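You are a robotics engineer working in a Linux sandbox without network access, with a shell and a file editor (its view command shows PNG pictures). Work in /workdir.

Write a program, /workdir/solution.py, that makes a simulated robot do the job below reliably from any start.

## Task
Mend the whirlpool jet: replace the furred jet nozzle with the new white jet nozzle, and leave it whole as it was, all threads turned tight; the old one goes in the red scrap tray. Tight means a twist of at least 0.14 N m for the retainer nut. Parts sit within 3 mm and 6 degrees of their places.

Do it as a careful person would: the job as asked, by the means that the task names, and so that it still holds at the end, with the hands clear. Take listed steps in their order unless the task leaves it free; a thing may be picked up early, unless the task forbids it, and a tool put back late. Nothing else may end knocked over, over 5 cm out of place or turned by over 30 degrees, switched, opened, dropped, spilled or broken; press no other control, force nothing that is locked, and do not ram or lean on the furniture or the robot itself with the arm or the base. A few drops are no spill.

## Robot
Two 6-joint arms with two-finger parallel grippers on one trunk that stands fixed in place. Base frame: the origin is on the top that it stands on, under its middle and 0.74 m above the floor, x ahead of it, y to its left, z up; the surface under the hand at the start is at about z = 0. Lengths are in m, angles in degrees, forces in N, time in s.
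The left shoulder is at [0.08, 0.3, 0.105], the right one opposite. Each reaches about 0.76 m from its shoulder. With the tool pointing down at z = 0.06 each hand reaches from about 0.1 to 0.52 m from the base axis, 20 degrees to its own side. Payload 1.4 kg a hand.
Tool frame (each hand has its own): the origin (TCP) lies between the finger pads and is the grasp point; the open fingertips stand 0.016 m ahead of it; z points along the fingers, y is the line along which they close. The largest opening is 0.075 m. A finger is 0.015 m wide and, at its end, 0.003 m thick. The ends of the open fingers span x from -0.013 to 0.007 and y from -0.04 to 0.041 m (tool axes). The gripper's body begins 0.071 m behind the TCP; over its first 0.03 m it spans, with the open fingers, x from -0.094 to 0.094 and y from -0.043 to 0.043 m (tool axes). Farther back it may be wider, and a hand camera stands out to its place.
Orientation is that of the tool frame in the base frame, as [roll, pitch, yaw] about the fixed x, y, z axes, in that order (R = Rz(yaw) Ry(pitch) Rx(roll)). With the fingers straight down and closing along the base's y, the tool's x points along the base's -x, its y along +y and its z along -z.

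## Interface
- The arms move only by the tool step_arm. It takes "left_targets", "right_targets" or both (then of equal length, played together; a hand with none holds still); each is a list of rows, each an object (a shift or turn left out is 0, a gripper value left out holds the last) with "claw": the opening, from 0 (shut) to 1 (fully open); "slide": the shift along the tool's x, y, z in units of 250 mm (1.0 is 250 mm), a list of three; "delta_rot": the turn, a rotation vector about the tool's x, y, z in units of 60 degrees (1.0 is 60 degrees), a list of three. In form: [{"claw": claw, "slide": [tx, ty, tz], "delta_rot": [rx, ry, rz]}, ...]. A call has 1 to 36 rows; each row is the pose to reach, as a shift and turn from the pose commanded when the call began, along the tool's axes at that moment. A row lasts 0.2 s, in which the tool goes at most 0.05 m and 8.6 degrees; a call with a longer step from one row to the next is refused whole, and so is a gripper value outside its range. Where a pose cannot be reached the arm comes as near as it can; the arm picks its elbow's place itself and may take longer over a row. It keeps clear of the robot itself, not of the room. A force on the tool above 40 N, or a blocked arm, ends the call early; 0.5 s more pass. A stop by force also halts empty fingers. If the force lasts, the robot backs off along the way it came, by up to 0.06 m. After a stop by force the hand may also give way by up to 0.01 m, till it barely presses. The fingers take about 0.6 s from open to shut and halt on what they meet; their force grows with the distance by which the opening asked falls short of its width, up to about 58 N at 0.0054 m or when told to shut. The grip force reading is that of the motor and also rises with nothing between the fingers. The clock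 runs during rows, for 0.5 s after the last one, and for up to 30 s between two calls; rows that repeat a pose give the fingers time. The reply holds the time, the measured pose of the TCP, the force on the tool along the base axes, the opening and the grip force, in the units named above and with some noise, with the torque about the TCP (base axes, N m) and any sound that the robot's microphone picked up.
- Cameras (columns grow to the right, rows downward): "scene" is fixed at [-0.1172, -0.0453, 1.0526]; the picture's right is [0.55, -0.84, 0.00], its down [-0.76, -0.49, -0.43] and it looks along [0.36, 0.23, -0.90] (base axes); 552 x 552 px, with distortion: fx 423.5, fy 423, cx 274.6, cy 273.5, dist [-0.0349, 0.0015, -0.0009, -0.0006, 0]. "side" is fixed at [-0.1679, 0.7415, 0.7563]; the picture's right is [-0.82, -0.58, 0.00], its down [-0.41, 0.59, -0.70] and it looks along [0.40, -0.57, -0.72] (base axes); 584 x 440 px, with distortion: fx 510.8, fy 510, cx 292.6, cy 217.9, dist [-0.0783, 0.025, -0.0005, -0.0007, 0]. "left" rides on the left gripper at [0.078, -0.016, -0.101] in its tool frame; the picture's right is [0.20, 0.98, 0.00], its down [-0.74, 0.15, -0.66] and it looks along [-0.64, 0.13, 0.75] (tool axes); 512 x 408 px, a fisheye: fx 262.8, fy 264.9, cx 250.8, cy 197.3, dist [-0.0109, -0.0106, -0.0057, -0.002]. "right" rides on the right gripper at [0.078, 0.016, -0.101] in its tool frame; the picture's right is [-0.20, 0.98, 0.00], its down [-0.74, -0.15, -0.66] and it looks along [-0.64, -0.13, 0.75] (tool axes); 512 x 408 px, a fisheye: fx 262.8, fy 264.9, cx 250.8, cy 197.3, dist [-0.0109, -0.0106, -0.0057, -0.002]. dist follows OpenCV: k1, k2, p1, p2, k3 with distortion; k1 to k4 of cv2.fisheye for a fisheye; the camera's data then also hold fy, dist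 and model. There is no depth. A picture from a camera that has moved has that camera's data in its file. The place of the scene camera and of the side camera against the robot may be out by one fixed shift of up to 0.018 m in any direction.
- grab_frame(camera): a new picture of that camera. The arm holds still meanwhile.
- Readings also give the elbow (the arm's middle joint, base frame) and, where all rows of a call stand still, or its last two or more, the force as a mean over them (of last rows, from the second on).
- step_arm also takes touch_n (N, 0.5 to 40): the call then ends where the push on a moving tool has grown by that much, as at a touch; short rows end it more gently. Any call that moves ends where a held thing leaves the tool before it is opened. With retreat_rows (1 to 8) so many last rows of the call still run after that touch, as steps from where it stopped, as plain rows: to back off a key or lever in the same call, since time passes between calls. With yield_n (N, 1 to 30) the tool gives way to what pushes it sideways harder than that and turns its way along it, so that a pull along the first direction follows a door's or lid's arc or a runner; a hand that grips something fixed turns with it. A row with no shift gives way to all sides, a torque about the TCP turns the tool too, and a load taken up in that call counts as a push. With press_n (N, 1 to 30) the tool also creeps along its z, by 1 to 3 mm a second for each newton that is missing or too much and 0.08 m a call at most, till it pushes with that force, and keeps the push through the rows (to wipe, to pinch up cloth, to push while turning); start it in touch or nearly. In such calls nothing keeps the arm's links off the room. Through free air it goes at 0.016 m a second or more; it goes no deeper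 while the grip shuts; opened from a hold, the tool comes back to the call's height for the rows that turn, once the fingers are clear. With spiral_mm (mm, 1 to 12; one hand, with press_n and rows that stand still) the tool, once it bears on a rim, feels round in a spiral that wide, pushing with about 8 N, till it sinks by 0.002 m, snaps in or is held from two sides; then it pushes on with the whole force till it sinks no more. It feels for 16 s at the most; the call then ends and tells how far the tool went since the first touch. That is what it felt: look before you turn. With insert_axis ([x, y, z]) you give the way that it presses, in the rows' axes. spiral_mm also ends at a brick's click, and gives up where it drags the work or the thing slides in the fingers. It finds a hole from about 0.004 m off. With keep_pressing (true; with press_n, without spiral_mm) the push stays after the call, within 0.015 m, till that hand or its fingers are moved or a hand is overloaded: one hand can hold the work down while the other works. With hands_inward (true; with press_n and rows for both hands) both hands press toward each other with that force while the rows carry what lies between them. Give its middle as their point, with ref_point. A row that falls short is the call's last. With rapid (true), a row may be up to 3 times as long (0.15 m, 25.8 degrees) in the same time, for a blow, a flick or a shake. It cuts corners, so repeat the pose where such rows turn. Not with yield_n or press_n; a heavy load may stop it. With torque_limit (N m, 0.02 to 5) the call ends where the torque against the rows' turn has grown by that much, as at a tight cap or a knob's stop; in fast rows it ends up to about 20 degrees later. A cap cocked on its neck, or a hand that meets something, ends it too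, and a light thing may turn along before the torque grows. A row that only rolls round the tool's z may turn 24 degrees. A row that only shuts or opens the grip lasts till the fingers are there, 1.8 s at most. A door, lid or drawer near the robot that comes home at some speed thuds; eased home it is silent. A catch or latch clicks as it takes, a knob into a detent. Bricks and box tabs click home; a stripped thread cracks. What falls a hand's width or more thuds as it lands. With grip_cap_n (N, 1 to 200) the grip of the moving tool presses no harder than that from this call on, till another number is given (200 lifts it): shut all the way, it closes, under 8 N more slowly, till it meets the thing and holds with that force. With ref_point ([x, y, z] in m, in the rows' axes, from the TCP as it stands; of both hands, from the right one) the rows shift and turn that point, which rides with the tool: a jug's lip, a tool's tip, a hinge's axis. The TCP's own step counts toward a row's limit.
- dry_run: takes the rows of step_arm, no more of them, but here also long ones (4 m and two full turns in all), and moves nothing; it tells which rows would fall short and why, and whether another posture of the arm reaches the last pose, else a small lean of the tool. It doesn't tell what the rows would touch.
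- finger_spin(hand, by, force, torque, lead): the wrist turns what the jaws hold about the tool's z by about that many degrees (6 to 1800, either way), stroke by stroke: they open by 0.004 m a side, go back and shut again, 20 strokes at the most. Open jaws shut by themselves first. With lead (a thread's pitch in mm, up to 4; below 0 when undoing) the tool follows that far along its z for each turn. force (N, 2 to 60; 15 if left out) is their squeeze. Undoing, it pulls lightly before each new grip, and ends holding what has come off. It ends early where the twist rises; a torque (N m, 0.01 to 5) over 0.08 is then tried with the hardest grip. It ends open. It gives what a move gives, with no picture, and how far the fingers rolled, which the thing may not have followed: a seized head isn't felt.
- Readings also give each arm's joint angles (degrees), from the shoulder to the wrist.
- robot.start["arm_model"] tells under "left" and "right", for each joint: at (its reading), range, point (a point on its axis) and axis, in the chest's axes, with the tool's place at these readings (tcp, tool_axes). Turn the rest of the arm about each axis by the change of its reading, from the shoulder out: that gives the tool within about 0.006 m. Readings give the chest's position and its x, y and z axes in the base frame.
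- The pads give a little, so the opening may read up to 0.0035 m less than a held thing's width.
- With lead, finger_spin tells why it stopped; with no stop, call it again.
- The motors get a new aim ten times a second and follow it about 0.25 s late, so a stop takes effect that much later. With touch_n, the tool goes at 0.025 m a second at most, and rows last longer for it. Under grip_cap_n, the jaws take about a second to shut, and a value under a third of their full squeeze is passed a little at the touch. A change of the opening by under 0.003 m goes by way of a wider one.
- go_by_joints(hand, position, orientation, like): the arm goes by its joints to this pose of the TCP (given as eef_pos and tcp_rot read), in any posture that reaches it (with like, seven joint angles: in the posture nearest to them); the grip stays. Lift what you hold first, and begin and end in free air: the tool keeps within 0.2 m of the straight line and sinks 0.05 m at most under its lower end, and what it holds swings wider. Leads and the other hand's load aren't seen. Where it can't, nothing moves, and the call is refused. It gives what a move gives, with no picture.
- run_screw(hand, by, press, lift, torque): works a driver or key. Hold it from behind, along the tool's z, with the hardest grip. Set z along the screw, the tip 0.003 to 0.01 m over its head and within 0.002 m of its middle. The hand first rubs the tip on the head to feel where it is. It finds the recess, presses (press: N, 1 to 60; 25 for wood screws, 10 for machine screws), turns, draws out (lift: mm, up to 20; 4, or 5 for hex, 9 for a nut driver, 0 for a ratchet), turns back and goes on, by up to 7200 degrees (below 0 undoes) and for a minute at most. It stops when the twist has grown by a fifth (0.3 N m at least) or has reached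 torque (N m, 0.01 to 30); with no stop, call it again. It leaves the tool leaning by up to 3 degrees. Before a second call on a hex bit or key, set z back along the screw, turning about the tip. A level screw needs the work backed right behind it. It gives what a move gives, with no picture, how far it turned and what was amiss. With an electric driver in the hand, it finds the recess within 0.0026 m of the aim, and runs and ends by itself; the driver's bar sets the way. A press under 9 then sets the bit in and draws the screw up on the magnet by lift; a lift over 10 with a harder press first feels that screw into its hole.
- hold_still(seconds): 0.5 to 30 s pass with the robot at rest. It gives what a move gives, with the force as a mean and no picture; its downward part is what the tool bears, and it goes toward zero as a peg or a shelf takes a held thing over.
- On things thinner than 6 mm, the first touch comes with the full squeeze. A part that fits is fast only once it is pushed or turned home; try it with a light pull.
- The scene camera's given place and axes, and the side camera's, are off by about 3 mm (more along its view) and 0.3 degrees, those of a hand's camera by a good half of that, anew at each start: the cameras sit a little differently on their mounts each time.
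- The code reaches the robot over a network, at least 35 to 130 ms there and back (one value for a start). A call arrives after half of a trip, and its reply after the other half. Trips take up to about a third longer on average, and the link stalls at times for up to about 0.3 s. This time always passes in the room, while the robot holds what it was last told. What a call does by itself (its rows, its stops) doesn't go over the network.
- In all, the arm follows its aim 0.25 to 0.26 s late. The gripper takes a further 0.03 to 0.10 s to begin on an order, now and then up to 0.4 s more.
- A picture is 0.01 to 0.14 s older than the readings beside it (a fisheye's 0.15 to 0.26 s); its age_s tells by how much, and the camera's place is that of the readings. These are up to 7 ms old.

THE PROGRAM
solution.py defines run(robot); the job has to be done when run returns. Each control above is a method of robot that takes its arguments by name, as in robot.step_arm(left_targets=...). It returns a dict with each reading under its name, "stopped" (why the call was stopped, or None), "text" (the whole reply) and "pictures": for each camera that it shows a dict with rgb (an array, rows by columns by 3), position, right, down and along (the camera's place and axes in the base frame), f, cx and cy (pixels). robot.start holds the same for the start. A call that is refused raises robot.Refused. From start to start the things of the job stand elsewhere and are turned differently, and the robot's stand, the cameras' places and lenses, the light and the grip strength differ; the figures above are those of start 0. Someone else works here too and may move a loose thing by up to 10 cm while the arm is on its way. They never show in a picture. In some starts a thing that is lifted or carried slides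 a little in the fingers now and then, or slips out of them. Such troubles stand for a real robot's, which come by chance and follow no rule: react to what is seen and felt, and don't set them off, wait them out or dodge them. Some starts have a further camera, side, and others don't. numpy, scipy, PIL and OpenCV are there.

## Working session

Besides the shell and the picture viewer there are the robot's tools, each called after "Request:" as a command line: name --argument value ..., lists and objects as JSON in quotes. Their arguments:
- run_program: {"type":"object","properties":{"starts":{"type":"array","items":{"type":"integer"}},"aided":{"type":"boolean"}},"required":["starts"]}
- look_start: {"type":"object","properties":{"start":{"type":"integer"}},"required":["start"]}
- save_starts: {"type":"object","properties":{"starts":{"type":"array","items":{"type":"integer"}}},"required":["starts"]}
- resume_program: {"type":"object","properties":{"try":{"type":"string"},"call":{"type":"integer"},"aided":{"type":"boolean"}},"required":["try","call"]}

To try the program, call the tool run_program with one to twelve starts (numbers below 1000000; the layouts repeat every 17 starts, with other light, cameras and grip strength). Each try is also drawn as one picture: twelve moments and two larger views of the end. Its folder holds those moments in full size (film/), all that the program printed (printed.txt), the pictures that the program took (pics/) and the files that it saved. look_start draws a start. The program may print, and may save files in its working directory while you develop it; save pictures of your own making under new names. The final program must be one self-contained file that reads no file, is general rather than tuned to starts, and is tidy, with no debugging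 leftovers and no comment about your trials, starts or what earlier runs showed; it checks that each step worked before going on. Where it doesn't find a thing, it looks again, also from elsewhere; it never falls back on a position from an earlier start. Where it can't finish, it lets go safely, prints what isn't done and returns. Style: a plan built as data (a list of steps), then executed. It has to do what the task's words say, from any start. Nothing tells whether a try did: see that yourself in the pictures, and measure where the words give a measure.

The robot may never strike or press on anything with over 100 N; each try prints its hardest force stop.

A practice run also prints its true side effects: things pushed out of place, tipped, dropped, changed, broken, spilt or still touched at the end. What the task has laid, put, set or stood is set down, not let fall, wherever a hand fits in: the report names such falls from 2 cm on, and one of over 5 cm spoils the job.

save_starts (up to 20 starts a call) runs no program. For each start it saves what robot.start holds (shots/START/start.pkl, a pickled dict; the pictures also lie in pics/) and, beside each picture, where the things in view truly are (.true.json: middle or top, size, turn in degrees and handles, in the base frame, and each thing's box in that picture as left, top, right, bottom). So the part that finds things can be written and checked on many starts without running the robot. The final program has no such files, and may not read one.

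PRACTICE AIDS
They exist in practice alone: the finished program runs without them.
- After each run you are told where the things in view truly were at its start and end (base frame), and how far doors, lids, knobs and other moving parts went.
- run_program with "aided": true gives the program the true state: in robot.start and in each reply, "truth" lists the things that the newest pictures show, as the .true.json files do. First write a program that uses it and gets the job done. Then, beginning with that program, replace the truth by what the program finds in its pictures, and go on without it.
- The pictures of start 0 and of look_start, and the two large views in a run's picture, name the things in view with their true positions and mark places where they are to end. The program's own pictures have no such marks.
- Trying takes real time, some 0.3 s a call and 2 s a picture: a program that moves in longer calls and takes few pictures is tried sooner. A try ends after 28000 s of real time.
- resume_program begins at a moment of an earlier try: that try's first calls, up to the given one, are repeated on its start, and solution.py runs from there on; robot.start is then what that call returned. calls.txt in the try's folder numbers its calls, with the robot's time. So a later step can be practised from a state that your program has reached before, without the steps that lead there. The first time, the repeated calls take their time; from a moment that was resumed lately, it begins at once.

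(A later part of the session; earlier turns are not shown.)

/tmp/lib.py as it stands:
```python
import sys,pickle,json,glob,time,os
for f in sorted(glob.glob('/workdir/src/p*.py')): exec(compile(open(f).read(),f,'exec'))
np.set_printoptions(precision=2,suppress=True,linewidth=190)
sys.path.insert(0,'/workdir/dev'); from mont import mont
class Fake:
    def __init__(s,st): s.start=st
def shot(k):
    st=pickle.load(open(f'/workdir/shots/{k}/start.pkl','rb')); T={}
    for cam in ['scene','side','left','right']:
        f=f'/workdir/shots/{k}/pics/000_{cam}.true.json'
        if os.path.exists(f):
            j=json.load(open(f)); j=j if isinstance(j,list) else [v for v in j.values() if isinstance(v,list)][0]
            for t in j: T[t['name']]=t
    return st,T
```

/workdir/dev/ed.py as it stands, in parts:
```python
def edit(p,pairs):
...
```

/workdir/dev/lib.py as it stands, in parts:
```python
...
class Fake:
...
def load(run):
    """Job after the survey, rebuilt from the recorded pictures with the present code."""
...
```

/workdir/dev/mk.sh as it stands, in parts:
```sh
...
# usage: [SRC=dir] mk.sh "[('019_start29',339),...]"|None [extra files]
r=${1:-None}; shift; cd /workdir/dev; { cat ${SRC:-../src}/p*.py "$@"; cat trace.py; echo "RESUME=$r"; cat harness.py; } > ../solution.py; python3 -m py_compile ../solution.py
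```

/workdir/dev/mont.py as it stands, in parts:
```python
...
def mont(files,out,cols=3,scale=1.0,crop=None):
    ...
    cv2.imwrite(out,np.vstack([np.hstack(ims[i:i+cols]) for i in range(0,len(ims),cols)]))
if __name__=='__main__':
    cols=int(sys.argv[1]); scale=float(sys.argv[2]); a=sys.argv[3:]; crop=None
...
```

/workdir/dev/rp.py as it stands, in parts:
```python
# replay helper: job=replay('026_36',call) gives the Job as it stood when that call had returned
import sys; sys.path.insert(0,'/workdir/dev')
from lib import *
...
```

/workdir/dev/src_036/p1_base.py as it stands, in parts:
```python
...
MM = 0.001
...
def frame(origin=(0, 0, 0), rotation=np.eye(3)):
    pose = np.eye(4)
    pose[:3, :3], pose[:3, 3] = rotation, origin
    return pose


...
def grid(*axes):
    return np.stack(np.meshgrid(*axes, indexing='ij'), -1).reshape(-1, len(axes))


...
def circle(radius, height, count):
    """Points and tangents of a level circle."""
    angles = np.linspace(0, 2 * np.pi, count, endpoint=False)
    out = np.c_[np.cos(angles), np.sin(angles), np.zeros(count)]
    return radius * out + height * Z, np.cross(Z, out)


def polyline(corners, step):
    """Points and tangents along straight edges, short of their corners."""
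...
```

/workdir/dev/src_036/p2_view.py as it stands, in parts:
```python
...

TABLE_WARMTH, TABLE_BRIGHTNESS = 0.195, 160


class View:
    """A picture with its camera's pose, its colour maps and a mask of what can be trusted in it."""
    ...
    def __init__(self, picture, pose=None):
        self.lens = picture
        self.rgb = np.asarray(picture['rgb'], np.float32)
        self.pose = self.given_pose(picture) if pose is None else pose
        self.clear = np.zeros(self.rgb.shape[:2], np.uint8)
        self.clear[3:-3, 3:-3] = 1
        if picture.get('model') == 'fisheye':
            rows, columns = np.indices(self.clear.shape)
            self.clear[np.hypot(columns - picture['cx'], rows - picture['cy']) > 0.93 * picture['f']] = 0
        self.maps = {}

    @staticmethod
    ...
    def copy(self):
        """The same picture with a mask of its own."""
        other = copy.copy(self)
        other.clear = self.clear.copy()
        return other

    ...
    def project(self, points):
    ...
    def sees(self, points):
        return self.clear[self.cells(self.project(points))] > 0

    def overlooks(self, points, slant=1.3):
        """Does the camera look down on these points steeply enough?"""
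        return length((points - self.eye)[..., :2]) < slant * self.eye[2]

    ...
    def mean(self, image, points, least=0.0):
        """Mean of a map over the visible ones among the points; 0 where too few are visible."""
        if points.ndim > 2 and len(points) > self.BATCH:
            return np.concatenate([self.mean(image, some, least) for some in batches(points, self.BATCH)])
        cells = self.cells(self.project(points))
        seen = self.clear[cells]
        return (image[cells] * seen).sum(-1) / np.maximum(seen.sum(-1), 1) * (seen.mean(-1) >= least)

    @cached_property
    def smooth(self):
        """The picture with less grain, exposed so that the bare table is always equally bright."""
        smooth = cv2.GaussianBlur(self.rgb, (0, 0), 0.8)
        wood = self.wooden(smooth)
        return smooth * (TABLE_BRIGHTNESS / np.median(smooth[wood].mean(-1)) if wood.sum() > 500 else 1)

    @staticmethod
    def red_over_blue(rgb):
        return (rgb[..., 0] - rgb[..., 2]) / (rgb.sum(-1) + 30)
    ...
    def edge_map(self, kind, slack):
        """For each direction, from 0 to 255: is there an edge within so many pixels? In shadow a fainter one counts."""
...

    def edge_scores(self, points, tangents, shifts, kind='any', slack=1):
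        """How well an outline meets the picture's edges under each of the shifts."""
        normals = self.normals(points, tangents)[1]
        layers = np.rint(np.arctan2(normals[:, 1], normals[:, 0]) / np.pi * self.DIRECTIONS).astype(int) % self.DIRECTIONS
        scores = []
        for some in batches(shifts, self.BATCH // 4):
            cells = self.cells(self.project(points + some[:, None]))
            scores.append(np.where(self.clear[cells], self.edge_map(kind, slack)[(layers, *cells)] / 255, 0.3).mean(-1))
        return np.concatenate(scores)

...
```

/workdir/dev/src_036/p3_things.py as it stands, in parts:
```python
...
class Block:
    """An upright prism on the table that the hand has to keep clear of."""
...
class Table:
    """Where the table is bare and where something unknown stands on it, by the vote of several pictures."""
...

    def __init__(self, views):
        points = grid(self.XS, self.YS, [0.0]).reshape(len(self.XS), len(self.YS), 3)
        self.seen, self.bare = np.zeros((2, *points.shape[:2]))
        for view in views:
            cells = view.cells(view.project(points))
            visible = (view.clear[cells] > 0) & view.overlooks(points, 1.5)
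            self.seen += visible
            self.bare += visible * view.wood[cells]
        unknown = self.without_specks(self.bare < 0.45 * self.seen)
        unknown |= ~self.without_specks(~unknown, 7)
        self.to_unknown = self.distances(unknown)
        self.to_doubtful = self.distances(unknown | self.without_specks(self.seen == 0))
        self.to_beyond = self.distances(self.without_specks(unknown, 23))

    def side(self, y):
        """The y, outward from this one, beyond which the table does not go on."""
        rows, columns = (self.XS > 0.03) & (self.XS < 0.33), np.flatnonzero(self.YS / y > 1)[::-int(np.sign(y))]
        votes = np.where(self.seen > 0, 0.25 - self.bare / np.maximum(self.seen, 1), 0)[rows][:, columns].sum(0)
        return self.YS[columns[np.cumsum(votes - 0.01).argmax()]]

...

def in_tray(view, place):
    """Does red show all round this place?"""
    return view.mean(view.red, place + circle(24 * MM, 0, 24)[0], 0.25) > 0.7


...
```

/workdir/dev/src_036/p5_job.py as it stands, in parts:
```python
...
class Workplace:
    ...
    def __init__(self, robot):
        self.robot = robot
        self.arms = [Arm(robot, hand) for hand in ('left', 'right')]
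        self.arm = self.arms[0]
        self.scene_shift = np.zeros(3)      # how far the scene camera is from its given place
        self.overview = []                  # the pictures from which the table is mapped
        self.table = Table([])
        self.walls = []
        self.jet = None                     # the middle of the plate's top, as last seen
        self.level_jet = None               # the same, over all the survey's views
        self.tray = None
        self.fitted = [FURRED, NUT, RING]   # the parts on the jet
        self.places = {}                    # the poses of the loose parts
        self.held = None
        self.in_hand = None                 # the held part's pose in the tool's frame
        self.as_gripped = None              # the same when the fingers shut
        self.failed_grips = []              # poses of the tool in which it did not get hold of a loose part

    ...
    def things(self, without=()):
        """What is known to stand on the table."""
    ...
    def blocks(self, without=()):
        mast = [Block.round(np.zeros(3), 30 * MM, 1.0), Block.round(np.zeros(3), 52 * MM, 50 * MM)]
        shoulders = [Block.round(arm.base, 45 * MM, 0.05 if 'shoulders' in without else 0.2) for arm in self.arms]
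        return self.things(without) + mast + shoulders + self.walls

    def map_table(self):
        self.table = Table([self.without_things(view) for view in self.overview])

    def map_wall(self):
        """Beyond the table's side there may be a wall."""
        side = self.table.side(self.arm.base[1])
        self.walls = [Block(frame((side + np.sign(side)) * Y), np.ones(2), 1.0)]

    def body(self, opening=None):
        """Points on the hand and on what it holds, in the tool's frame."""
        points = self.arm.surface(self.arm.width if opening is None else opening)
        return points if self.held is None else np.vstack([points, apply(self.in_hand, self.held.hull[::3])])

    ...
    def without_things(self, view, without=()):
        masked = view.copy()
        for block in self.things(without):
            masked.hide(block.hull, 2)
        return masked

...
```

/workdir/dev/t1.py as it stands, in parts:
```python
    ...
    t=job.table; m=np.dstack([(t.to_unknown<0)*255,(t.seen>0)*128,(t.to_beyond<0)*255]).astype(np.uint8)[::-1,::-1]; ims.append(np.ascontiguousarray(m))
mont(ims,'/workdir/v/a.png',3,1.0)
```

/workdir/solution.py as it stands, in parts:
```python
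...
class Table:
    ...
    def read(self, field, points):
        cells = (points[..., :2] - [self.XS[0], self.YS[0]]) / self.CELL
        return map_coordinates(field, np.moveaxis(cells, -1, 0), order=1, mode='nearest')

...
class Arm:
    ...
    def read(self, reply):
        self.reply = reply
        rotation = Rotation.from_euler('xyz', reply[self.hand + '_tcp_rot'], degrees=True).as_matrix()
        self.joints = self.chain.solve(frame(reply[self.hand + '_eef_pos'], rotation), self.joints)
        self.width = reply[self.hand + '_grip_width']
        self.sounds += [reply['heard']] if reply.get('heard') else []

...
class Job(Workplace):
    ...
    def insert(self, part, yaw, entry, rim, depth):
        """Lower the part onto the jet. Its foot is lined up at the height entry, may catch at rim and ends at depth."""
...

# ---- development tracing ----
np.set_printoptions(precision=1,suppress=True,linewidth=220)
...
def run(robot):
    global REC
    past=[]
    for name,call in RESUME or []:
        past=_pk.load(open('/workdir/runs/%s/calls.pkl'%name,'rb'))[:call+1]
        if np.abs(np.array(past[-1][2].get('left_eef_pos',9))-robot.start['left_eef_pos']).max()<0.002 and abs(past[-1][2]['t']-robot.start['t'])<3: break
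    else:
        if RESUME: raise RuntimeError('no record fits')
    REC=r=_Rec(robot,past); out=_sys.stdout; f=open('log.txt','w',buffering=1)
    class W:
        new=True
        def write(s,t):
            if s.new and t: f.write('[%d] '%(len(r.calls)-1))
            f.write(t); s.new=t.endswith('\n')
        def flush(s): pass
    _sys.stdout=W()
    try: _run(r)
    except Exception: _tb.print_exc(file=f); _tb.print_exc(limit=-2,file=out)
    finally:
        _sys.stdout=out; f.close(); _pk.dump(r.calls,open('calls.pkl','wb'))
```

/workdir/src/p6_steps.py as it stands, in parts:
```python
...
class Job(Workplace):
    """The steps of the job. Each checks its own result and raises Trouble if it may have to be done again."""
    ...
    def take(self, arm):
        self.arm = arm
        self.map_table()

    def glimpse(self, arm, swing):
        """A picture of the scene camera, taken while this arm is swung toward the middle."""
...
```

```bash
cd /workdir && ls data | tr '\n' ' '; mkdir -p data3; cat > dev/mkdata3.py <<'EOF'
# overview pictures (with poses and masks) as they stood after the survey
import sys,os,glob,pickle; sys.path.insert(0,'/workdir/dev')
import numpy as np
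for run in sys.argv[1:]:
    f='/workdir/data3/%s.pkl'%run
    if os.path.exists(f): continue
    d='/workdir/runs/'+run.replace('_','_start')
    src=open(d+'/solution.py').read().split('# ---- development tracing')[0]
    G={'__name__':'__main__'}; exec(src,G)
    past=pickle.load(open(d+'/calls.pkl','rb'))[:140]
    class R:
        Refused=KeyError; start=past[0][2]; i=0
        def __getattr__(s,n):
            def g(**k):
                R.i+=1; assert past[R.i][0]==n,(R.i,n); return past[R.i][2]
            return g
    try:
        job=G['Job'](R())
        for e in G['PLAN'][:2]: e[1](job,*e[2:])
    except Exception as e: print(run,'fail',repr(e)); continue
    pickle.dump(dict(start=past[0][2],views=[(v.lens,v.pose,v.clear) for v in job.overview],jet=job.jet,tray=job.tray,truth=[t for n,k,o in past[:R.i] for t in o.get('truth',[])]),open(f,'wb'))
    print(run,'ok',flush=True)
EOF
L=$(ls data2 | sed 's/_start/_/; s/.pkl//' | grep -v '^018'); echo $L | tr ' ' '\n' | OMP_NUM_THREADS=1 timeout 560 xargs -P2 -n4 python3 dev/mkdata3.py 2>&1 | tail -50 | tr '\n' ' '
```

```text
013_start0.pkl 013_start1.pkl 013_start10.pkl 013_start11.pkl 013_start12.pkl 013_start2.pkl 013_start4.pkl 013_start5.pkl 013_start6.pkl 013_start7.pkl 013_start8.pkl 013_start9.pkl a.txt b.txt det.pkl held.pkl obs.pkl 019_29 ok 019_19 ok 019_30 ok 019_22 ok 019_31 ok 019_33 ok 019_25 ok 019_35 ok 019_26 ok 019_38 ok 024_34 ok 024_18 ok 024_44 ok 024_21 ok 024_45 ok 026_36 ok 024_53 ok 026_70 ok 027_41 ok 027_37 ok 027_43 ok 027_40 ok 027_46 ok 028_39 ok 027_87 ok 028_42 ok 028_51 ok 028_47 ok 028_52 ok 028_49 ok 029_48 ok 029_55 ok 029_50 ok 029_56 ok 029_59 ok 029_57 ok 036_60 ok 029_58 ok 036_61 ok 036_63 ok 036_62 ok 036_64 ok 036_67 ok 036_65 ok 036_66 ok 
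```

```bash
cd /workdir && cat > dev/tb.py <<'EOF'
# table maps and walls of all recorded surveys, with the present code
import sys; sys.path.insert(0,'/workdir/dev')
from lib import *
def survey_job(f):
    d=pickle.load(open(f,'rb')); job=Job(Fake(d['start'])); job.jet=job.level_jet=d['jet']; job.tray=d['tray']
    for lens,pose,clear in d['views']:
        v=View(lens,pose); v.clear=clear; job.overview.append(v)
    job.arm.keeps_off_itself=lambda *p: True
    job.map_table(); job.map_wall(); return job,d
def img(T,S=1.5,extra=()):
    f=np.where(T.seen>0,T.bare/np.maximum(T.seen,1),0)
    im=np.dstack([f*255,f*255,f*255]).astype(np.uint8); im[T.seen==0]=(120,0,0)
    im[(T.to_unknown<0)&(T.seen>0),2]=200
    im=cv2.resize(im[::-1,::-1],None,fx=S,fy=S,interpolation=cv2.INTER_NEAREST)
    for p in extra: cv2.circle(im,(int((T.YS[-1]-p[1])/T.CELL*S),int((T.XS[-1]-p[0])/T.CELL*S)),2,(0,255,0),-1)
    return im[int(30*S):,:int(230*S)].copy()
if __name__=='__main__':
    ims=[]; out=[]
    for f in sorted(glob.glob('/workdir/data3/*.pkl'),key=lambda s:int(s[:-4].split('_')[1])):
        job,d=survey_job(f); n=f[-10:-4]
        e=(job.walls[0].pose[1,3]-1-job.jet[1,3]-0.247)*1000
        out.append('%s:%.0f'%(n[4:],e))
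        if n[4:] in sys.argv[1:]:
            im=img(job.table); cv2.putText(im,n,(5,18),0,0.6,(0,255,255),2); ims.append(im)
    print(' '.join(out))
    if ims: mont(ims,'/workdir/v/a.png',4,1.0)
EOF
python3 dev/tb.py 64 48 59 50 49 43 22 60 62 34 47 55
```

```text
18:-0 19:2 21:-4 22:6 25:-2 26:-1 29:1 30:-2 31:0 33:-1 34:260 35:0 36:1 37:-1 38:-0 39:2 40:1 41:-0 42:2 43:-0 44:0 45:1 46:1 47:2 48:412 49:-9 50:-26 51:0 52:1 53:2 55:-1 56:6 57:1 58:0 59:-30 60:-1 61:-7 62:-3 63:0 64:254 65:0 66:-0 67:-3 70:1 87:2
```

View /workdir/v/a.png

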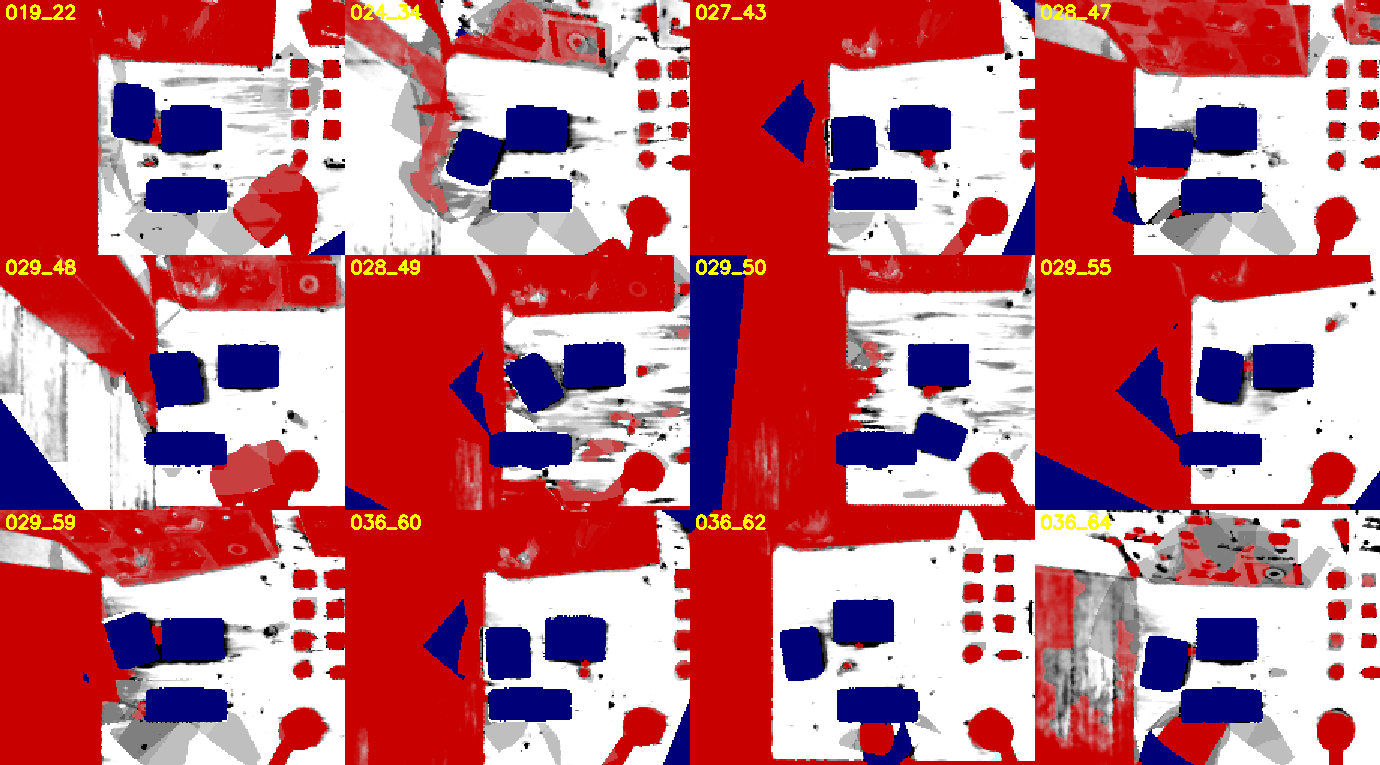

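```bash
cd /workdir && cat > /tmp/c.py <<'EOF'
import sys; sys.path.insert(0,'/workdir/dev')
from tb import *
for f in sorted(glob.glob('/workdir/data3/*.pkl'),key=lambda s:int(s[:-4].split('_')[1])):
    job,d=survey_job(f); n=f[-10:-4]
    ys=np.arange(0.33,0.8,2*MM); line=polyline(np.array([0*X,0.38*X]),5*MM)
    S=np.array([job.without_things(v).edge_scores(*line,ys[:,None]*Y,'any',1) for v in job.overview])
    t=job.jet[1,3]+0.247; out=n
    for s in (S.mean(0),S[:-3].mean(0),S[-3:].mean(0),np.minimum(S[:-3].mean(0),S[-3:].mean(0))):
        near=abs(ys-t)<0.012
        out+=' | %4.0f %.2f %.2f@%4.0f'%((ys[s.argmax()]-t)*1000,s[near].max(),s[~near].max(),(ys[~near][s[~near].argmax()]-t)*1000)
    print(out)
EOF
python3 /tmp/c.py
```

```text
024_18 |  172 0.38 0.44@ 172 |   -2 0.34 0.28@ 306 |  172 0.45 0.72@ 172 |   -2 0.34 0.28@ 306
019_19 |    2 0.43 0.30@ 264 |   -0 0.40 0.30@ 264 |    2 0.49 0.36@  22 |   -0 0.40 0.30@ 264
024_21 |   -2 0.34 0.31@  40 |   -2 0.33 0.29@ 366 |   38 0.36 0.41@  38 |   -2 0.33 0.29@ 366
019_22 |    2 0.54 0.37@ 234 |   -2 0.39 0.30@ 264 |    4 0.86 0.51@ 234 |   -2 0.39 0.29@ 230
019_25 |   -2 0.37 0.35@ 210 |   -4 0.38 0.30@ -12 |  210 0.39 0.48@ 210 |   -2 0.37 0.28@ 208
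019_26 |    1 0.35 0.32@ 275 |   -1 0.31 0.28@  61 |    1 0.41 0.39@ 275 |   -1 0.31 0.28@  61
019_29 |   -1 0.33 0.30@  93 |   -5 0.33 0.28@ 361 |    1 0.37 0.36@  91 |   -3 0.33 0.28@ 361
019_30 |    0 0.36 0.35@ 222 |    0 0.35 0.30@ 248 |  222 0.38 0.47@ 222 |    0 0.35 0.28@ 214
019_31 |  200 0.35 0.36@ 200 |   -2 0.35 0.29@ 314 |  200 0.37 0.51@ 200 |   -2 0.35 0.29@ 314
019_33 |  231 0.35 0.44@ 231 |   -5 0.34 0.29@ 279 |  231 0.37 0.70@ 231 |   -3 0.34 0.28@ 333
024_34 |    0 0.39 0.28@ 136 |   -2 0.36 0.29@ 236 |    2 0.46 0.30@-150 |   -2 0.36 0.27@ 134
019_35 |    0 0.41 0.34@  76 |    0 0.35 0.29@ 116 |   -2 0.50 0.44@  76 |    0 0.35 0.29@ 288
026_36 |  205 0.41 0.44@ 205 |    1 0.41 0.29@ 263 |  205 0.41 0.70@ 205 |    1 0.41 0.28@  93
027_37 |   -1 0.36 0.29@ 415 |   -1 0.34 0.29@ 415 |   -1 0.40 0.30@ 107 |   -1 0.34 0.29@ 415
019_38 |  286 0.36 0.41@ 286 |   -6 0.32 0.29@ 414 |  286 0.45 0.64@ 286 |   -6 0.32 0.29@ 414
028_39 |   -2 0.48 0.30@  34 |   -0 0.41 0.30@ 264 |    4 0.62 0.38@  34 |   -0 0.41 0.30@ 264
027_40 |   -1 0.60 0.43@ 215 |   -1 0.38 0.28@ 121 |   -1 0.97 0.68@ 215 |   -1 0.38 0.28@ 215
027_41 |   -0 0.38 0.35@ 294 |   -0 0.35 0.30@ 294 |  294 0.42 0.44@ 294 |   -0 0.35 0.30@ 294
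028_42 |   -2 0.57 0.42@ 112 |   -2 0.35 0.29@ 246 |   -0 0.94 0.72@ 112 |   -2 0.35 0.28@ 216
027_43 |   -0 0.38 0.33@ 292 |    2 0.31 0.29@  64 |   -2 0.49 0.42@ 292 |    2 0.31 0.28@ 290
024_44 |  144 0.33 0.38@ 144 |   -2 0.32 0.29@ 410 |  144 0.34 0.56@ 144 |   -2 0.32 0.29@ 410
024_45 |    1 0.59 0.40@ 113 |    1 0.37 0.28@ 167 |    1 0.95 0.64@ 111 |    1 0.37 0.26@ 119
027_46 |  251 0.37 0.43@ 251 |   -3 0.35 0.29@ 125 |  251 0.41 0.70@ 251 |   -3 0.35 0.28@  55
028_47 |   -0 0.35 0.35@ 220 |   -0 0.35 0.29@ 154 |  220 0.37 0.48@ 220 |   -0 0.35 0.27@ 224
029_48 |  236 0.32 0.42@ 236 |   -2 0.32 0.29@ 326 |  236 0.32 0.67@ 236 |   -2 0.32 0.29@ 348
028_49 |  287 0.35 0.46@ 287 |   -3 0.34 0.30@ 281 |  285 0.39 0.74@ 285 |   -3 0.34 0.30@ 281
029_50 |   72 0.38 0.39@  72 |   -2 0.34 0.30@ 284 |   72 0.44 0.58@  72 |   -2 0.34 0.30@ 284
028_51 |  130 0.40 0.41@ 130 |    0 0.37 0.29@ 262 |  130 0.45 0.64@ 130 |    0 0.37 0.28@ 232
028_52 |   83 0.37 0.40@  83 |   -1 0.34 0.29@ 109 |   83 0.42 0.61@  83 |   -1 0.34 0.29@ 341
024_53 |   -0 0.40 0.30@  14 |   -2 0.39 0.29@ 264 |    2 0.43 0.40@  14 |   -2 0.39 0.29@ 264
029_55 |   -1 0.39 0.36@ 333 |    1 0.34 0.29@ -13 |  333 0.48 0.48@ 333 |    1 0.34 0.28@ 327
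029_56 |    4 0.51 0.42@  12 |   -2 0.40 0.29@ 264 |    8 0.80 0.71@  12 |    0 0.40 0.28@ 200
029_57 |    1 0.60 0.41@ 115 |    1 0.39 0.28@ 139 |    1 0.96 0.64@ 115 |    1 0.39 0.28@ 117
029_58 |    0 0.36 0.29@ 294 |   -4 0.34 0.29@ 294 |    2 0.39 0.30@ 150 |   -2 0.34 0.29@ 294
029_59 |  210 0.35 0.36@ 210 |   -6 0.34 0.30@ -12 |  210 0.38 0.48@ 210 |   -6 0.34 0.28@ 214
036_60 |   -1 0.36 0.35@ 303 |    1 0.30 0.28@ 359 |  303 0.47 0.48@ 303 |    1 0.30 0.28@ 309
036_61 |  121 0.31 0.36@ 121 |   -7 0.31 0.30@ 407 |  121 0.32 0.50@ 121 |   -1 0.30 0.30@ 407
036_62 |   -3 0.58 0.39@ 105 |   -1 0.35 0.27@ 141 |   -3 0.98 0.62@ 105 |   -1 0.35 0.26@ 195
036_63 |  262 0.36 0.40@ 262 |   -4 0.34 0.28@ 362 |  262 0.39 0.61@ 262 |   -4 0.34 0.28@ 362
036_64 |   -2 0.49 0.36@  58 |   -2 0.34 0.30@ 252 |   -2 0.74 0.55@  58 |   -2 0.34 0.27@ 158
036_65 |  106 0.33 0.34@ 106 |    0 0.34 0.29@ 326 |  106 0.33 0.44@ 106 |    2 0.33 0.29@ 326
036_66 |  180 0.37 0.38@ 180 |   -2 0.34 0.29@ 288 |  180 0.41 0.55@ 180 |   -2 0.34 0.29@ 288
036_67 |   -3 0.35 0.32@ 111 |   -5 0.34 0.29@ 411 |  113 0.39 0.40@ 113 |   -5 0.34 0.29@ 411
026_70 |    1 0.42 0.37@ 129 |   -1 0.40 0.29@ 263 |  129 0.46 0.51@ 129 |   -1 0.40 0.28@ 233
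027_87 |   -0 0.49 0.40@  46 |   -2 0.40 0.30@ 264 |    2 0.65 0.61@  46 |   -2 0.40 0.30@ 264
```

```bash
cd /workdir && cat > /tmp/c.py <<'EOF'
import sys; sys.path.insert(0,'/workdir/dev')
from tb import *
def es(self, points, tangents, shifts, kind='any', slack=1, unseen=0.3):
        normals = self.normals(points, tangents)[1]
        layers = np.rint(np.arctan2(normals[:, 1], normals[:, 0]) / np.pi * self.DIRECTIONS).astype(int) % self.DIRECTIONS
        cells = self.cells(self.project(points + shifts[:, None]))
        return np.where(self.clear[cells], self.edge_map(kind, slack)[(layers, *cells)] / 255, unseen).mean(-1)
for f in sorted(glob.glob('/workdir/data3/*.pkl'),key=lambda s:int(s[:-4].split('_')[1])):
    job,d=survey_job(f); n=f[-10:-4]
    ys=np.arange(0.33,0.8,2*MM); t=job.jet[1,3]+0.247; out=n
    V=[job.without_things(v) for v in job.overview[:-3]]
    for y0,u,sl in ((0,0.2,1),(0.45,0.2,1),(0.45,0.12,1),(0.45,0.2,2)):
        line=polyline(np.array([0*X,0.38*X])+y0*Y,5*MM)
        s=np.sum([es(v,*line,(ys[:,None]-y0)*Y,'any',sl,u)-u for v in V],0)
        near=abs(ys-t)<0.014
        out+=' | %4.0f %.2f %.2f@%4.0f'%((ys[s.argmax()]-t)*1000,s[near].max(),s[~near].max(),(ys[~near][s[~near].argmax()]-t)*1000)
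    print(out)
EOF
python3 /tmp/c.py
```

```text
024_18 |   -2 0.31 -0.01@ 114 |   -2 0.72 0.08@ 168 |   -4 0.80 0.15@ 168 |   -4 0.73 0.16@ 168
019_19 |   -0 0.69 0.04@ 264 |   -2 1.33 0.05@ 264 |   -2 1.48 0.10@ 264 |   -2 1.35 0.12@  66
024_21 |   -2 0.26 0.02@ 108 |   -2 0.70 0.02@ -28 |   -2 0.78 0.09@ -28 |   -6 0.72 0.21@ -16
019_22 |   -2 0.62 0.07@ 262 |   -2 1.13 0.05@ 264 |   -2 1.27 0.09@  84 |   -2 1.20 0.15@  82
019_25 |   -4 0.56 0.04@ 136 |   -4 1.34 0.17@ 136 |   -4 1.49 0.29@ 136 |   -4 1.38 0.51@ -14
019_26 |   -1 0.20 0.01@  61 |   -1 0.70 0.01@ 331 |   -1 0.82 0.05@ 331 |   -1 0.79 0.12@  15
019_29 |   -5 0.31 -0.06@ 123 |   -5 0.86 0.14@ -15 |   -5 0.99 0.27@ -15 |   -5 0.91 0.48@ -15
019_30 |    0 0.38 0.07@  76 |   -4 0.90 0.07@ 248 |   -4 1.00 0.18@  76 |   -4 0.92 0.25@  76
019_31 |    0 0.30 -0.01@ 100 |   -2 0.50 -0.00@ 102 |   -2 0.56 0.07@ 102 |   -2 0.51 0.07@ 102
019_33 |   -5 0.31 0.02@  95 |   -5 0.65 0.04@  99 |   -5 0.73 0.11@  99 |   -7 0.68 0.17@ -15
024_34 |   -2 0.46 0.01@ 232 |   -4 0.75 -0.03@ 236 |   -4 0.89 0.05@  96 |   -4 0.90 0.11@  14
019_35 |    0 0.36 0.04@ 116 |   -2 0.71 0.06@ 116 |   -2 0.78 0.13@ 116 |   -4 0.72 0.17@ 112
026_36 |    1 0.73 0.01@ 263 |   -1 1.23 0.02@ 263 |   -1 1.37 0.07@  65 |   -1 1.27 0.14@  15
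027_37 |   -3 0.30 -0.00@ 287 |   -3 0.69 0.04@ 161 |   -3 0.77 0.11@ 161 |   -3 0.72 0.12@ 161
019_38 |   -4 0.21 -0.00@ 414 |   -4 0.55 0.02@ 362 |   -4 0.62 0.08@ 108 |   -2 0.59 0.16@ -14
028_39 |   -0 0.73 0.04@ 264 |   -2 1.19 0.04@ 264 |   -2 1.32 0.15@  70 |   -2 1.22 0.23@  80
027_40 |   -3 0.60 0.01@ 121 |   -3 1.15 0.05@ 123 |   -3 1.30 0.22@-145 |   -3 1.23 0.25@-145
027_41 |   -0 0.36 0.04@ 294 |   -2 0.67 0.15@ -30 |   -2 0.75 0.23@ -30 |   -2 0.68 0.20@ -28
028_42 |   -2 0.44 0.03@ 246 |   -2 0.97 0.02@ 246 |   -2 1.11 0.08@ 246 |   -2 1.04 0.17@ -14
027_43 |    2 0.20 0.05@  64 |   -0 0.70 0.06@ 326 |   -0 0.81 0.09@  66 |   -0 0.77 0.12@  16
024_44 |   -2 0.14 0.00@  94 |   -4 0.36 0.03@  94 |   -4 0.40 0.11@  94 |   -6 0.37 0.12@  92
024_45 |    1 0.53 -0.02@  49 |   -1 1.03 -0.00@ 133 |   -1 1.15 0.22@-143 |    1 1.10 0.20@-143
027_46 |   -3 0.38 0.04@  55 |   -5 0.84 0.09@ -15 |   -5 0.95 0.19@ -15 |   -5 0.89 0.33@ -15
028_47 |   -0 0.39 0.04@  64 |   -0 0.95 0.07@ 150 |   -0 1.05 0.19@  62 |   -0 0.99 0.24@  66
029_48 |   -0 0.14 -0.01@ 326 |   -0 0.32 0.00@ 290 |   -0 0.36 0.05@ 106 |   -0 0.34 0.06@ 106
028_49 |   -3 0.29 0.06@ 281 |   -3 0.58 0.06@ 273 |   -3 0.65 0.11@ 273 |   -5 0.61 0.13@ -15
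029_50 |   -2 0.32 0.06@ 284 |   -2 0.62 0.09@ 276 |   -2 0.70 0.16@ 164 |   -2 0.65 0.16@ 272
028_51 |    0 0.53 0.01@ 262 |   -2 1.12 0.03@ 262 |   -2 1.24 0.08@ 262 |   -2 1.15 0.09@ -16
028_52 |   -1 0.31 0.05@ 109 |   -3 0.69 0.04@ 211 |   -3 0.77 0.10@ 109 |   -3 0.70 0.13@ 109
024_53 |   -2 0.64 0.02@ 264 |   -2 1.32 0.07@ 262 |   -2 1.47 0.11@ 262 |   -2 1.35 0.22@ -14
029_55 |    1 0.28 -0.03@ 109 |   -1 0.70 -0.01@ 341 |   -1 0.78 0.06@ 109 |   -1 0.71 0.22@ -15
029_56 |   -2 0.69 0.02@  80 |   -2 1.21 -0.00@  80 |   -2 1.35 0.11@  80 |   -2 1.24 0.23@ -16
029_57 |    1 0.63 -0.02@ 117 |   -1 1.26 0.00@ 119 |   -1 1.40 0.20@-145 |   -1 1.30 0.18@-145
029_58 |   -4 0.32 0.01@  98 |   -4 0.65 0.05@ 170 |   -4 0.73 0.12@  98 |   -4 0.68 0.15@  98
029_59 |   -6 0.39 0.06@ 258 |   -4 0.93 0.05@ -14 |   -4 1.07 0.17@ -14 |   -4 1.04 0.39@ -14
036_60 |    1 0.12 0.02@  61 |    1 0.42 0.04@ 327 |    1 0.54 0.07@ -15 |    1 0.60 0.17@ -15
036_61 |   -7 0.12 0.01@ 407 |   -5 0.34 0.03@  89 |   -5 0.39 0.11@  89 |   -7 0.37 0.14@ -15
036_62 |   -1 0.43 -0.03@ 141 |   -1 1.13 0.03@-143 |   -1 1.26 0.26@-143 |   -1 1.19 0.24@-143
036_63 |   -4 0.38 -0.02@ 138 |   -6 0.95 0.08@ 336 |   -6 1.08 0.18@ -16 |   -6 1.01 0.39@ -16
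036_64 |   -2 0.40 0.06@ 252 |   -4 0.95 0.05@ 256 |   -4 1.09 0.19@-148 |   -4 1.04 0.19@-146
036_65 |    0 0.26 0.01@ 118 |    0 0.45 0.04@ 114 |    0 0.50 0.11@ 114 |    0 0.46 0.13@ 116
036_66 |   -2 0.31 -0.00@ 284 |   -2 0.62 0.01@ 166 |   -2 0.69 0.09@  96 |   -2 0.63 0.18@ -14
036_67 |   -5 0.28 0.02@ 269 |   -5 0.60 0.04@ 273 |   -5 0.68 0.11@  91 |   -5 0.65 0.15@  91
026_70 |   -1 0.66 0.03@ 263 |   -1 1.18 0.01@ 263 |   -3 1.32 0.07@  89 |   -1 1.22 0.08@  67
027_87 |   -2 0.69 0.05@  96 |   -2 1.24 0.05@  58 |   -2 1.38 0.17@  58 |   -2 1.28 0.27@  62
```

```bash
cd /workdir && cat > /tmp/e.py <<'EOF'
exec(open('dev/ed.py').read())
edit('src/p2_view.py',[
("""TABLE_WARMTH, TABLE_BRIGHTNESS = 0.195, 160
""","""TABLE_WARMTH, TABLE_BRIGHTNESS = 0.195, 160
NEAR_TABLE = grid(np.arange(0, 0.34, 3 * MM), np.arange(-0.4, 0.45, 3 * MM), [0.0])
"""),
(("""    @cached_property
    def smooth(self):""","""    @cached_property
    def brightness(self):"""),"""    def of_table(self, image, usual):
        \"\"\"The value that a map has on the bare table.\"\"\"
        return np.median(image[self.bare]) if len(self.bare[0]) > 300 else usual

    @cached_property
    def blurred(self):
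        return cv2.GaussianBlur(self.rgb, (0, 0), 0.8)

    @cached_property
    def bare(self):
        \"\"\"Rows and columns of pixels that show bare table near the robot.\"\"\"
        rows, columns = self.cells(self.project(NEAR_TABLE[self.overlooks(NEAR_TABLE)]))
        colours = self.blurred[rows, columns]
        wooden = (abs(self.red_over_blue(colours) - TABLE_WARMTH) < 0.085) & (colours[:, 0] > 140) & self.field[rows, columns]
        return rows[wooden], columns[wooden]

    @cached_property
    def smooth(self):
        \"\"\"The picture with less grain, exposed so that the bare table is always equally bright.\"\"\"
        return self.blurred * TABLE_BRIGHTNESS / self.of_table(self.blurred.mean(-1), TABLE_BRIGHTNESS)

    @staticmethod
    def red_over_blue(rgb):
        return (rgb[..., 0] - rgb[..., 2]) / (rgb.sum(-1) + 30)

    @cached_property
    def warmth(self):
        \"\"\"Bare wood is at 1 and colourless things are near 0.\"\"\"
        warmth = self.red_over_blue(self.smooth)
        return warmth / self.of_table(warmth, TABLE_WARMTH)

"""),
("""        self.maps = {}
""","""        self.field = self.clear > 0
        self.maps = {}
"""),
("kind='any', slack=1):","kind='any', slack=1, unseen=0.3):"),
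("/ 255, 0.3).mean(-1))","/ 255, unseen).mean(-1))"),
])
EOF
cp src/p2_view.py /tmp/p2_old.py; cat dev/ed.py; python3 /tmp/e.py; sed -n 80,125p src/p2_view.py; sed -n 294,302p src/p4_arm.py
```

```text
def edit(p,pairs):
    p='/workdir/'+p; s=open(p).read()
    for a,b in pairs:
        if isinstance(a,tuple):
            i=s.index(a[0]); j=s.index(a[1],i) if a[1] else len(s); s=s[:i]+b+s[j:]
        else:
            assert s.count(a)==1,(p,a,s.count(a)); s=s.replace(a,b)
    open(p,'w').write(s)
            return np.concatenate([self.mean(image, some, least) for some in batches(points, self.BATCH)])
        cells = self.cells(self.project(points))
        seen = self.clear[cells]
        return (image[cells] * seen).sum(-1) / np.maximum(seen.sum(-1), 1) * (seen.mean(-1) >= least)

    def of_table(self, image, usual):
        """The value that a map has on the bare table."""
        return np.median(image[self.bare]) if len(self.bare[0]) > 300 else usual

    @cached_property
    def blurred(self):
        return cv2.GaussianBlur(self.rgb, (0, 0), 0.8)

    @cached_property
    def bare(self):
        """Rows and columns of pixels that show bare table near the robot."""
        rows, columns = self.cells(self.project(NEAR_TABLE[self.overlooks(NEAR_TABLE)]))
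        colours = self.blurred[rows, columns]
        wooden = (abs(self.red_over_blue(colours) - TABLE_WARMTH) < 0.085) & (colours[:, 0] > 140) & self.field[rows, columns]
        return rows[wooden], columns[wooden]

    @cached_property
    def smooth(self):
        """The picture with less grain, exposed so that the bare table is always equally bright."""
        return self.blurred * TABLE_BRIGHTNESS / self.of_table(self.blurred.mean(-1), TABLE_BRIGHTNESS)

    @staticmethod
    def red_over_blue(rgb):
        return (rgb[..., 0] - rgb[..., 2]) / (rgb.sum(-1) + 30)

    @cached_property
    def warmth(self):
        """Bare wood is at 1 and colourless things are near 0."""
        warmth = self.red_over_blue(self.smooth)
        return warmth / self.of_table(warmth, TABLE_WARMTH)

    @cached_property
    def brightness(self):
        return self.smooth.mean(-1) / TABLE_BRIGHTNESS

    @cached_property
    def grey(self):
        return ramp(self.warmth, 0.8, 0.5)

    @cached_property
    def pale(self):

    def find_fingers(self, view):
        """How far the fingers show from where the camera's mount puts them, in the tool's frame; None if unclear."""
        bare = View(view.lens, self.mount)
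        outline = finger_outline(FULL_OPENING)
        shifts = grid(span(5 * MM, 0.5 * MM), span(5 * MM, 0.5 * MM), span(4 * MM, MM))
        rough = frame(shifts[bare.edge_scores(*outline, shifts).argmax()])
        pose, share = bare.fit(lambda eye: outline, rough, np.array([2, 2, 2, 0.2, 0.2, 0.2]))
        return pose[:3, 3] if share > 0.7 else None
```

```bash
cd /workdir && cp /tmp/p2_old.py src/p2_view.py && grep -n "\.rgb\|wooden\|TABLE_" src/*.py | cut -c1-140; cat > /tmp/e.py <<'EOF'
exec(open('dev/ed.py').read())
edit('src/p2_view.py',[
("""TABLE_WARMTH, TABLE_BRIGHTNESS = 0.195, 160
""","""TABLE_BRIGHTNESS = 160
WOOD = np.array([207, 162, 111])
NEAR_TABLE = grid(np.arange(0, 0.34, 3 * MM), np.arange(-0.4, 0.45, 3 * MM), [0.0])


def red_over_blue(rgb):
    return (rgb[..., 0] - rgb[..., 2]) / (rgb.sum(-1) + 30)
"""),
(("""    @cached_property
    def smooth(self):""","""    @cached_property
    def brightness(self):"""),"""    def table_colour(self, rgb):
        \"\"\"The colour that the bare table near the robot has in this picture.\"\"\"
        places = NEAR_TABLE[self.overlooks(NEAR_TABLE) & self.sees(NEAR_TABLE)]
        colours = rgb[self.cells(self.project(places))]
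        wooden = (abs(red_over_blue(colours) - red_over_blue(WOOD)) < 0.095) & (colours[:, 0] > 140)
        return np.median(colours[wooden], axis=0) if wooden.sum() > 200 else WOOD

    @cached_property
    def warmth(self):
        \"\"\"Bare wood is at 1 and colourless things are near 0.\"\"\"
        return red_over_blue(self.smooth) / self.table_warmth

"""),
("""        self.rgb = np.asarray(picture['rgb'], np.float32)
""","""        rgb = cv2.GaussianBlur(np.asarray(picture['rgb'], np.float32), (0, 0), 0.8)
"""),
("np.zeros(self.rgb.shape[:2], np.uint8)","np.zeros(rgb.shape[:2], np.uint8)"),
("""        self.maps = {}
""","""        table = self.table_colour(rgb)
        exposure = TABLE_BRIGHTNESS / float(table.mean())
        self.smooth, self.table_warmth = exposure * rgb, float(red_over_blue(exposure * table))
        self.maps = {}
"""),
("kind='any', slack=1):","kind='any', slack=1, unseen=0.3):"),
("/ 255, 0.3).mean(-1))","/ 255, unseen).mean(-1))"),
])
edit('src/p4_arm.py',[("""        bare = View(view.lens, self.mount)
""","""        bare = View(view.lens)
        bare.pose = self.mount
""")])
edit('src/p3_things.py',[
(("""    def side(self, y):""","""    @staticmethod
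    def without_specks"""),""),
("    def __init__(self, views):","    def __init__(self, views, side=np.inf):"),
("""        unknown = self.without_specks(self.bare < 0.45 * self.seen)
""","""        unknown = self.without_specks(self.bare < 0.45 * self.seen) | (points[..., 1] / side > 1)
"""),
("""def in_tray(view, place):""","""def find_side(views, base):
    \"\"\"The y of the table's side beyond an arm's base: the one straight edge on which pictures from several places agree.\"\"\"
    line = polyline(np.array([0 * X, 0.38 * X]) + 1.5 * base[1] * Y, 5 * MM)
    ys = np.sign(base[1]) * np.arange(abs(base[1]) + 30 * MM, 0.8, 2 * MM)
    scores = sum(view.edge_scores(*line, (ys[:, None] - 1.5 * base[1]) * Y, unseen=0.2) - 0.2 for view in views)
    return ys[scores.argmax() if scores.max() > 0.15 else -1]


def in_tray(view, place):"""),
])
edit('src/p5_job.py',[
("""        self.walls = []
""","""        self.side = np.inf                  # the y at which the table ends; beyond it there may be a wall
"""),
("""        return self.things(without) + mast + shoulders + self.walls
""","""        wall = [Block(frame((self.side + np.sign(self.side)) * Y), np.ones(2), 1.0)] if np.isfinite(self.side) else []
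        return self.things(without) + mast + shoulders + wall
"""),
(("""        self.table = Table([self.without_things(view) for view in self.overview])
""","""    def body("""),"""        self.table = Table([self.without_things(view) for view in self.overview], self.side)

"""),
])
edit('src/p6_steps.py',[
("""        self.map_table()
        self.map_wall()
""","""        self.side = find_side([self.without_things(view) for view, *_ in shots], arm.base)
        self.map_table()
""")])
edit('dev/trace.py',[("job.walls[0].pose[1,3]-1","job.side")])
edit('dev/tb.py',[("job.map_table(); job.map_wall()","job.side=find_side([job.without_things(v) for v in job.overview[:-3]],job.arm.base); job.map_table()"),("job.walls[0].pose[1,3]-1","job.side")])
EOF
python3 /tmp/e.py; python3 dev/tb.py 64 48 59 50 49 43 22 60 62 34 47 55
cat > /tmp/c.py <<'EOF'
import sys; sys.path.insert(0,'/workdir/dev')
from lib import *
for f in sorted(glob.glob('/workdir/data2/*.pkl'),key=lambda s:int(s.split('start')[1][:-4]))[::2]:
    c=pickle.load(open(f,'rb'))
    out=f.split('/')[-1][:-4].ljust(12)
    for cam in ('scene','left'):
        R=[]
        for n,k,o in c:
            p=(o.get('pictures') or {}).get(cam)
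            if p is None: continue
            v=View(p); s=cv2.GaussianBlur(np.float32(p['rgb']),(0,0),0.8); w=(abs(red_over_blue(s)-0.195)<0.085)&(s[...,0]>140)
            t=v.table_colour(s)
            R.append([red_over_blue(t)/np.median(red_over_blue(s)[w]),t.mean()/np.median(s[w].mean(-1)),t is WOOD])
        R=np.array(R)
        out+=' | w %.2f-%.2f b %.2f-%.2f default %d'%(R[:,0].min(),R[:,0].max(),R[:,1].min(),R[:,1].max(),R[:,2].sum())
    print(out)
EOF
python3 /tmp/c.py
```

```text
src/p2_view.py:5:TABLE_WARMTH, TABLE_BRIGHTNESS = 0.195, 160
src/p2_view.py:16:        self.rgb = np.asarray(picture['rgb'], np.float32)
src/p2_view.py:18:        self.clear = np.zeros(self.rgb.shape[:2], np.uint8)
src/p2_view.py:86:        smooth = cv2.GaussianBlur(self.rgb, (0, 0), 0.8)
src/p2_view.py:87:        wood = self.wooden(smooth)
src/p2_view.py:88:        return smooth * (TABLE_BRIGHTNESS / np.median(smooth[wood].mean(-1)) if wood.sum() > 500 else 1)
src/p2_view.py:94:    def wooden(self, rgb):
src/p2_view.py:95:        return (abs(self.red_over_blue(rgb) - TABLE_WARMTH) < 0.085) & (rgb[..., 0] > 140)
src/p2_view.py:100:        warmth, wood = self.red_over_blue(self.smooth), self.wooden(self.smooth)
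src/p2_view.py:101:        return warmth / (np.median(warmth[wood]) if wood.sum() > 500 else TABLE_WARMTH)
src/p2_view.py:105:        return self.smooth.mean(-1) / TABLE_BRIGHTNESS
18:-2 19:-2 21:-2 22:-2 25:-4 26:-1 29:-5 30:-3 31:-2 33:-5 34:-6 35:-2 36:-1 37:-3 38:-4 39:-2 40:-3 41:-2 42:-2 43:-0 44:-4 45:-1 46:-5 47:-0 48:0 49:-3 50:-2 51:-2 52:-3 53:-2 55:-1 56:-2 57:-1 58:-2 59:-4 60:2 61:-5 62:-1 63:-6 64:-4 65:0 66:-2 67:-5 70:-1 87:-2
018_start3   | w 1.00-1.01 b 0.99-1.00 default 0 | w 0.98-1.07 b 0.91-1.03 default 0
018_start6   | w 1.02-1.03 b 0.99-1.00 default 0 | w 0.96-1.09 b 0.93-1.05 default 0
018_start13  | w 1.03-1.03 b 0.99-0.99 default 0 | w 1.01-1.01 b 0.99-0.99 default 0
018_start15  | w 1.05-1.06 b 0.96-0.97 default 0 | w 0.97-1.05 b 0.96-1.03 default 0
024_start18  | w 1.02-1.03 b 1.02-1.02 default 0 | w 1.02-1.11 b 0.93-1.09 default 0
024_start21  | w 1.00-1.02 b 0.99-1.00 default 0 | w 0.98-1.03 b 0.93-1.01 default 0
019_start25  | w 1.04-1.05 b 0.96-0.97 default 0 | w 1.00-1.11 b 0.92-1.01 default 0
019_start29  | w 1.04-1.06 b 0.99-1.00 default 0 | w 0.99-1.10 b 0.96-1.03 default 0
019_start31  | w 1.04-1.05 b 0.98-0.98 default 0 | w 0.98-1.06 b 0.97-1.06 default 0
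024_start34  | w 1.20-1.23 b 1.00-1.01 default 0 | w 0.97-1.10 b 0.97-1.11 default 0
026_start36  | w 1.03-1.07 b 0.94-0.98 default 0 | w 0.97-1.04 b 0.97-1.02 default 0
019_start38  | w 0.99-1.01 b 0.99-1.01 default 0 | w 0.93-1.06 b 0.95-1.04 default 0
027_start40  | w 1.03-1.04 b 0.98-1.00 default 0 | w 0.99-1.17 b 0.88-1.02 default 0
028_start42  | w 1.09-1.09 b 0.99-0.99 default 0 | w 0.85-1.05 b 1.02-1.15 default 0
024_start44  | w 1.03-1.05 b 0.96-0.97 default 0 | w 1.00-1.10 b 0.90-1.03 default 0
027_start46  | w 1.01-1.02 b 0.98-0.98 default 0 | w 0.98-1.02 b 0.98-1.03 default 0
029_start48  | w 1.16-1.16 b 1.12-1.13 default 0 | w 0.94-1.07 b 0.98-1.07 default 0
029_start50  | w 1.04-1.07 b 0.99-1.00 default 0 | w 0.90-1.10 b 0.97-1.06 default 0
028_start52  | w 1.02-1.04 b 0.97-0.99 default 0 | w 0.90-1.04 b 0.97-1.12 default 0
029_start55  | w 1.00-1.02 b 0.99-1.01 default 0 | w 0.99-1.08 b 0.96-1.02 default 0
029_start57  | w 1.01-1.03 b 0.99-0.99 default 0 | w 0.96-1.09 b 0.86-1.05 default 0
029_start59  | w 1.02-1.02 b 1.01-1.02 default 0 | w 0.92-1.00 b 1.00-1.05 default 0
036_start61  | w 1.01-1.01 b 0.99-1.00 default 0 | w 0.95-1.03 b 0.96-1.03 default 0
036_start63  | w 1.00-1.01 b 0.99-0.99 default 0 | w 0.97-1.04 b 0.96-1.04 default 0
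036_start65  | w 1.04-1.05 b 0.99-1.00 default 0 | w 0.96-1.04 b 0.97-1.05 default 0
036_start67  | w 1.06-1.08 b 0.96-0.97 default 0 | w 0.88-1.05 b 0.97-1.07 default 0
027_start87  | w 1.02-1.05 b 0.96-0.99 default 0 | w 0.99-1.07 b 0.97-1.01 default 0
```

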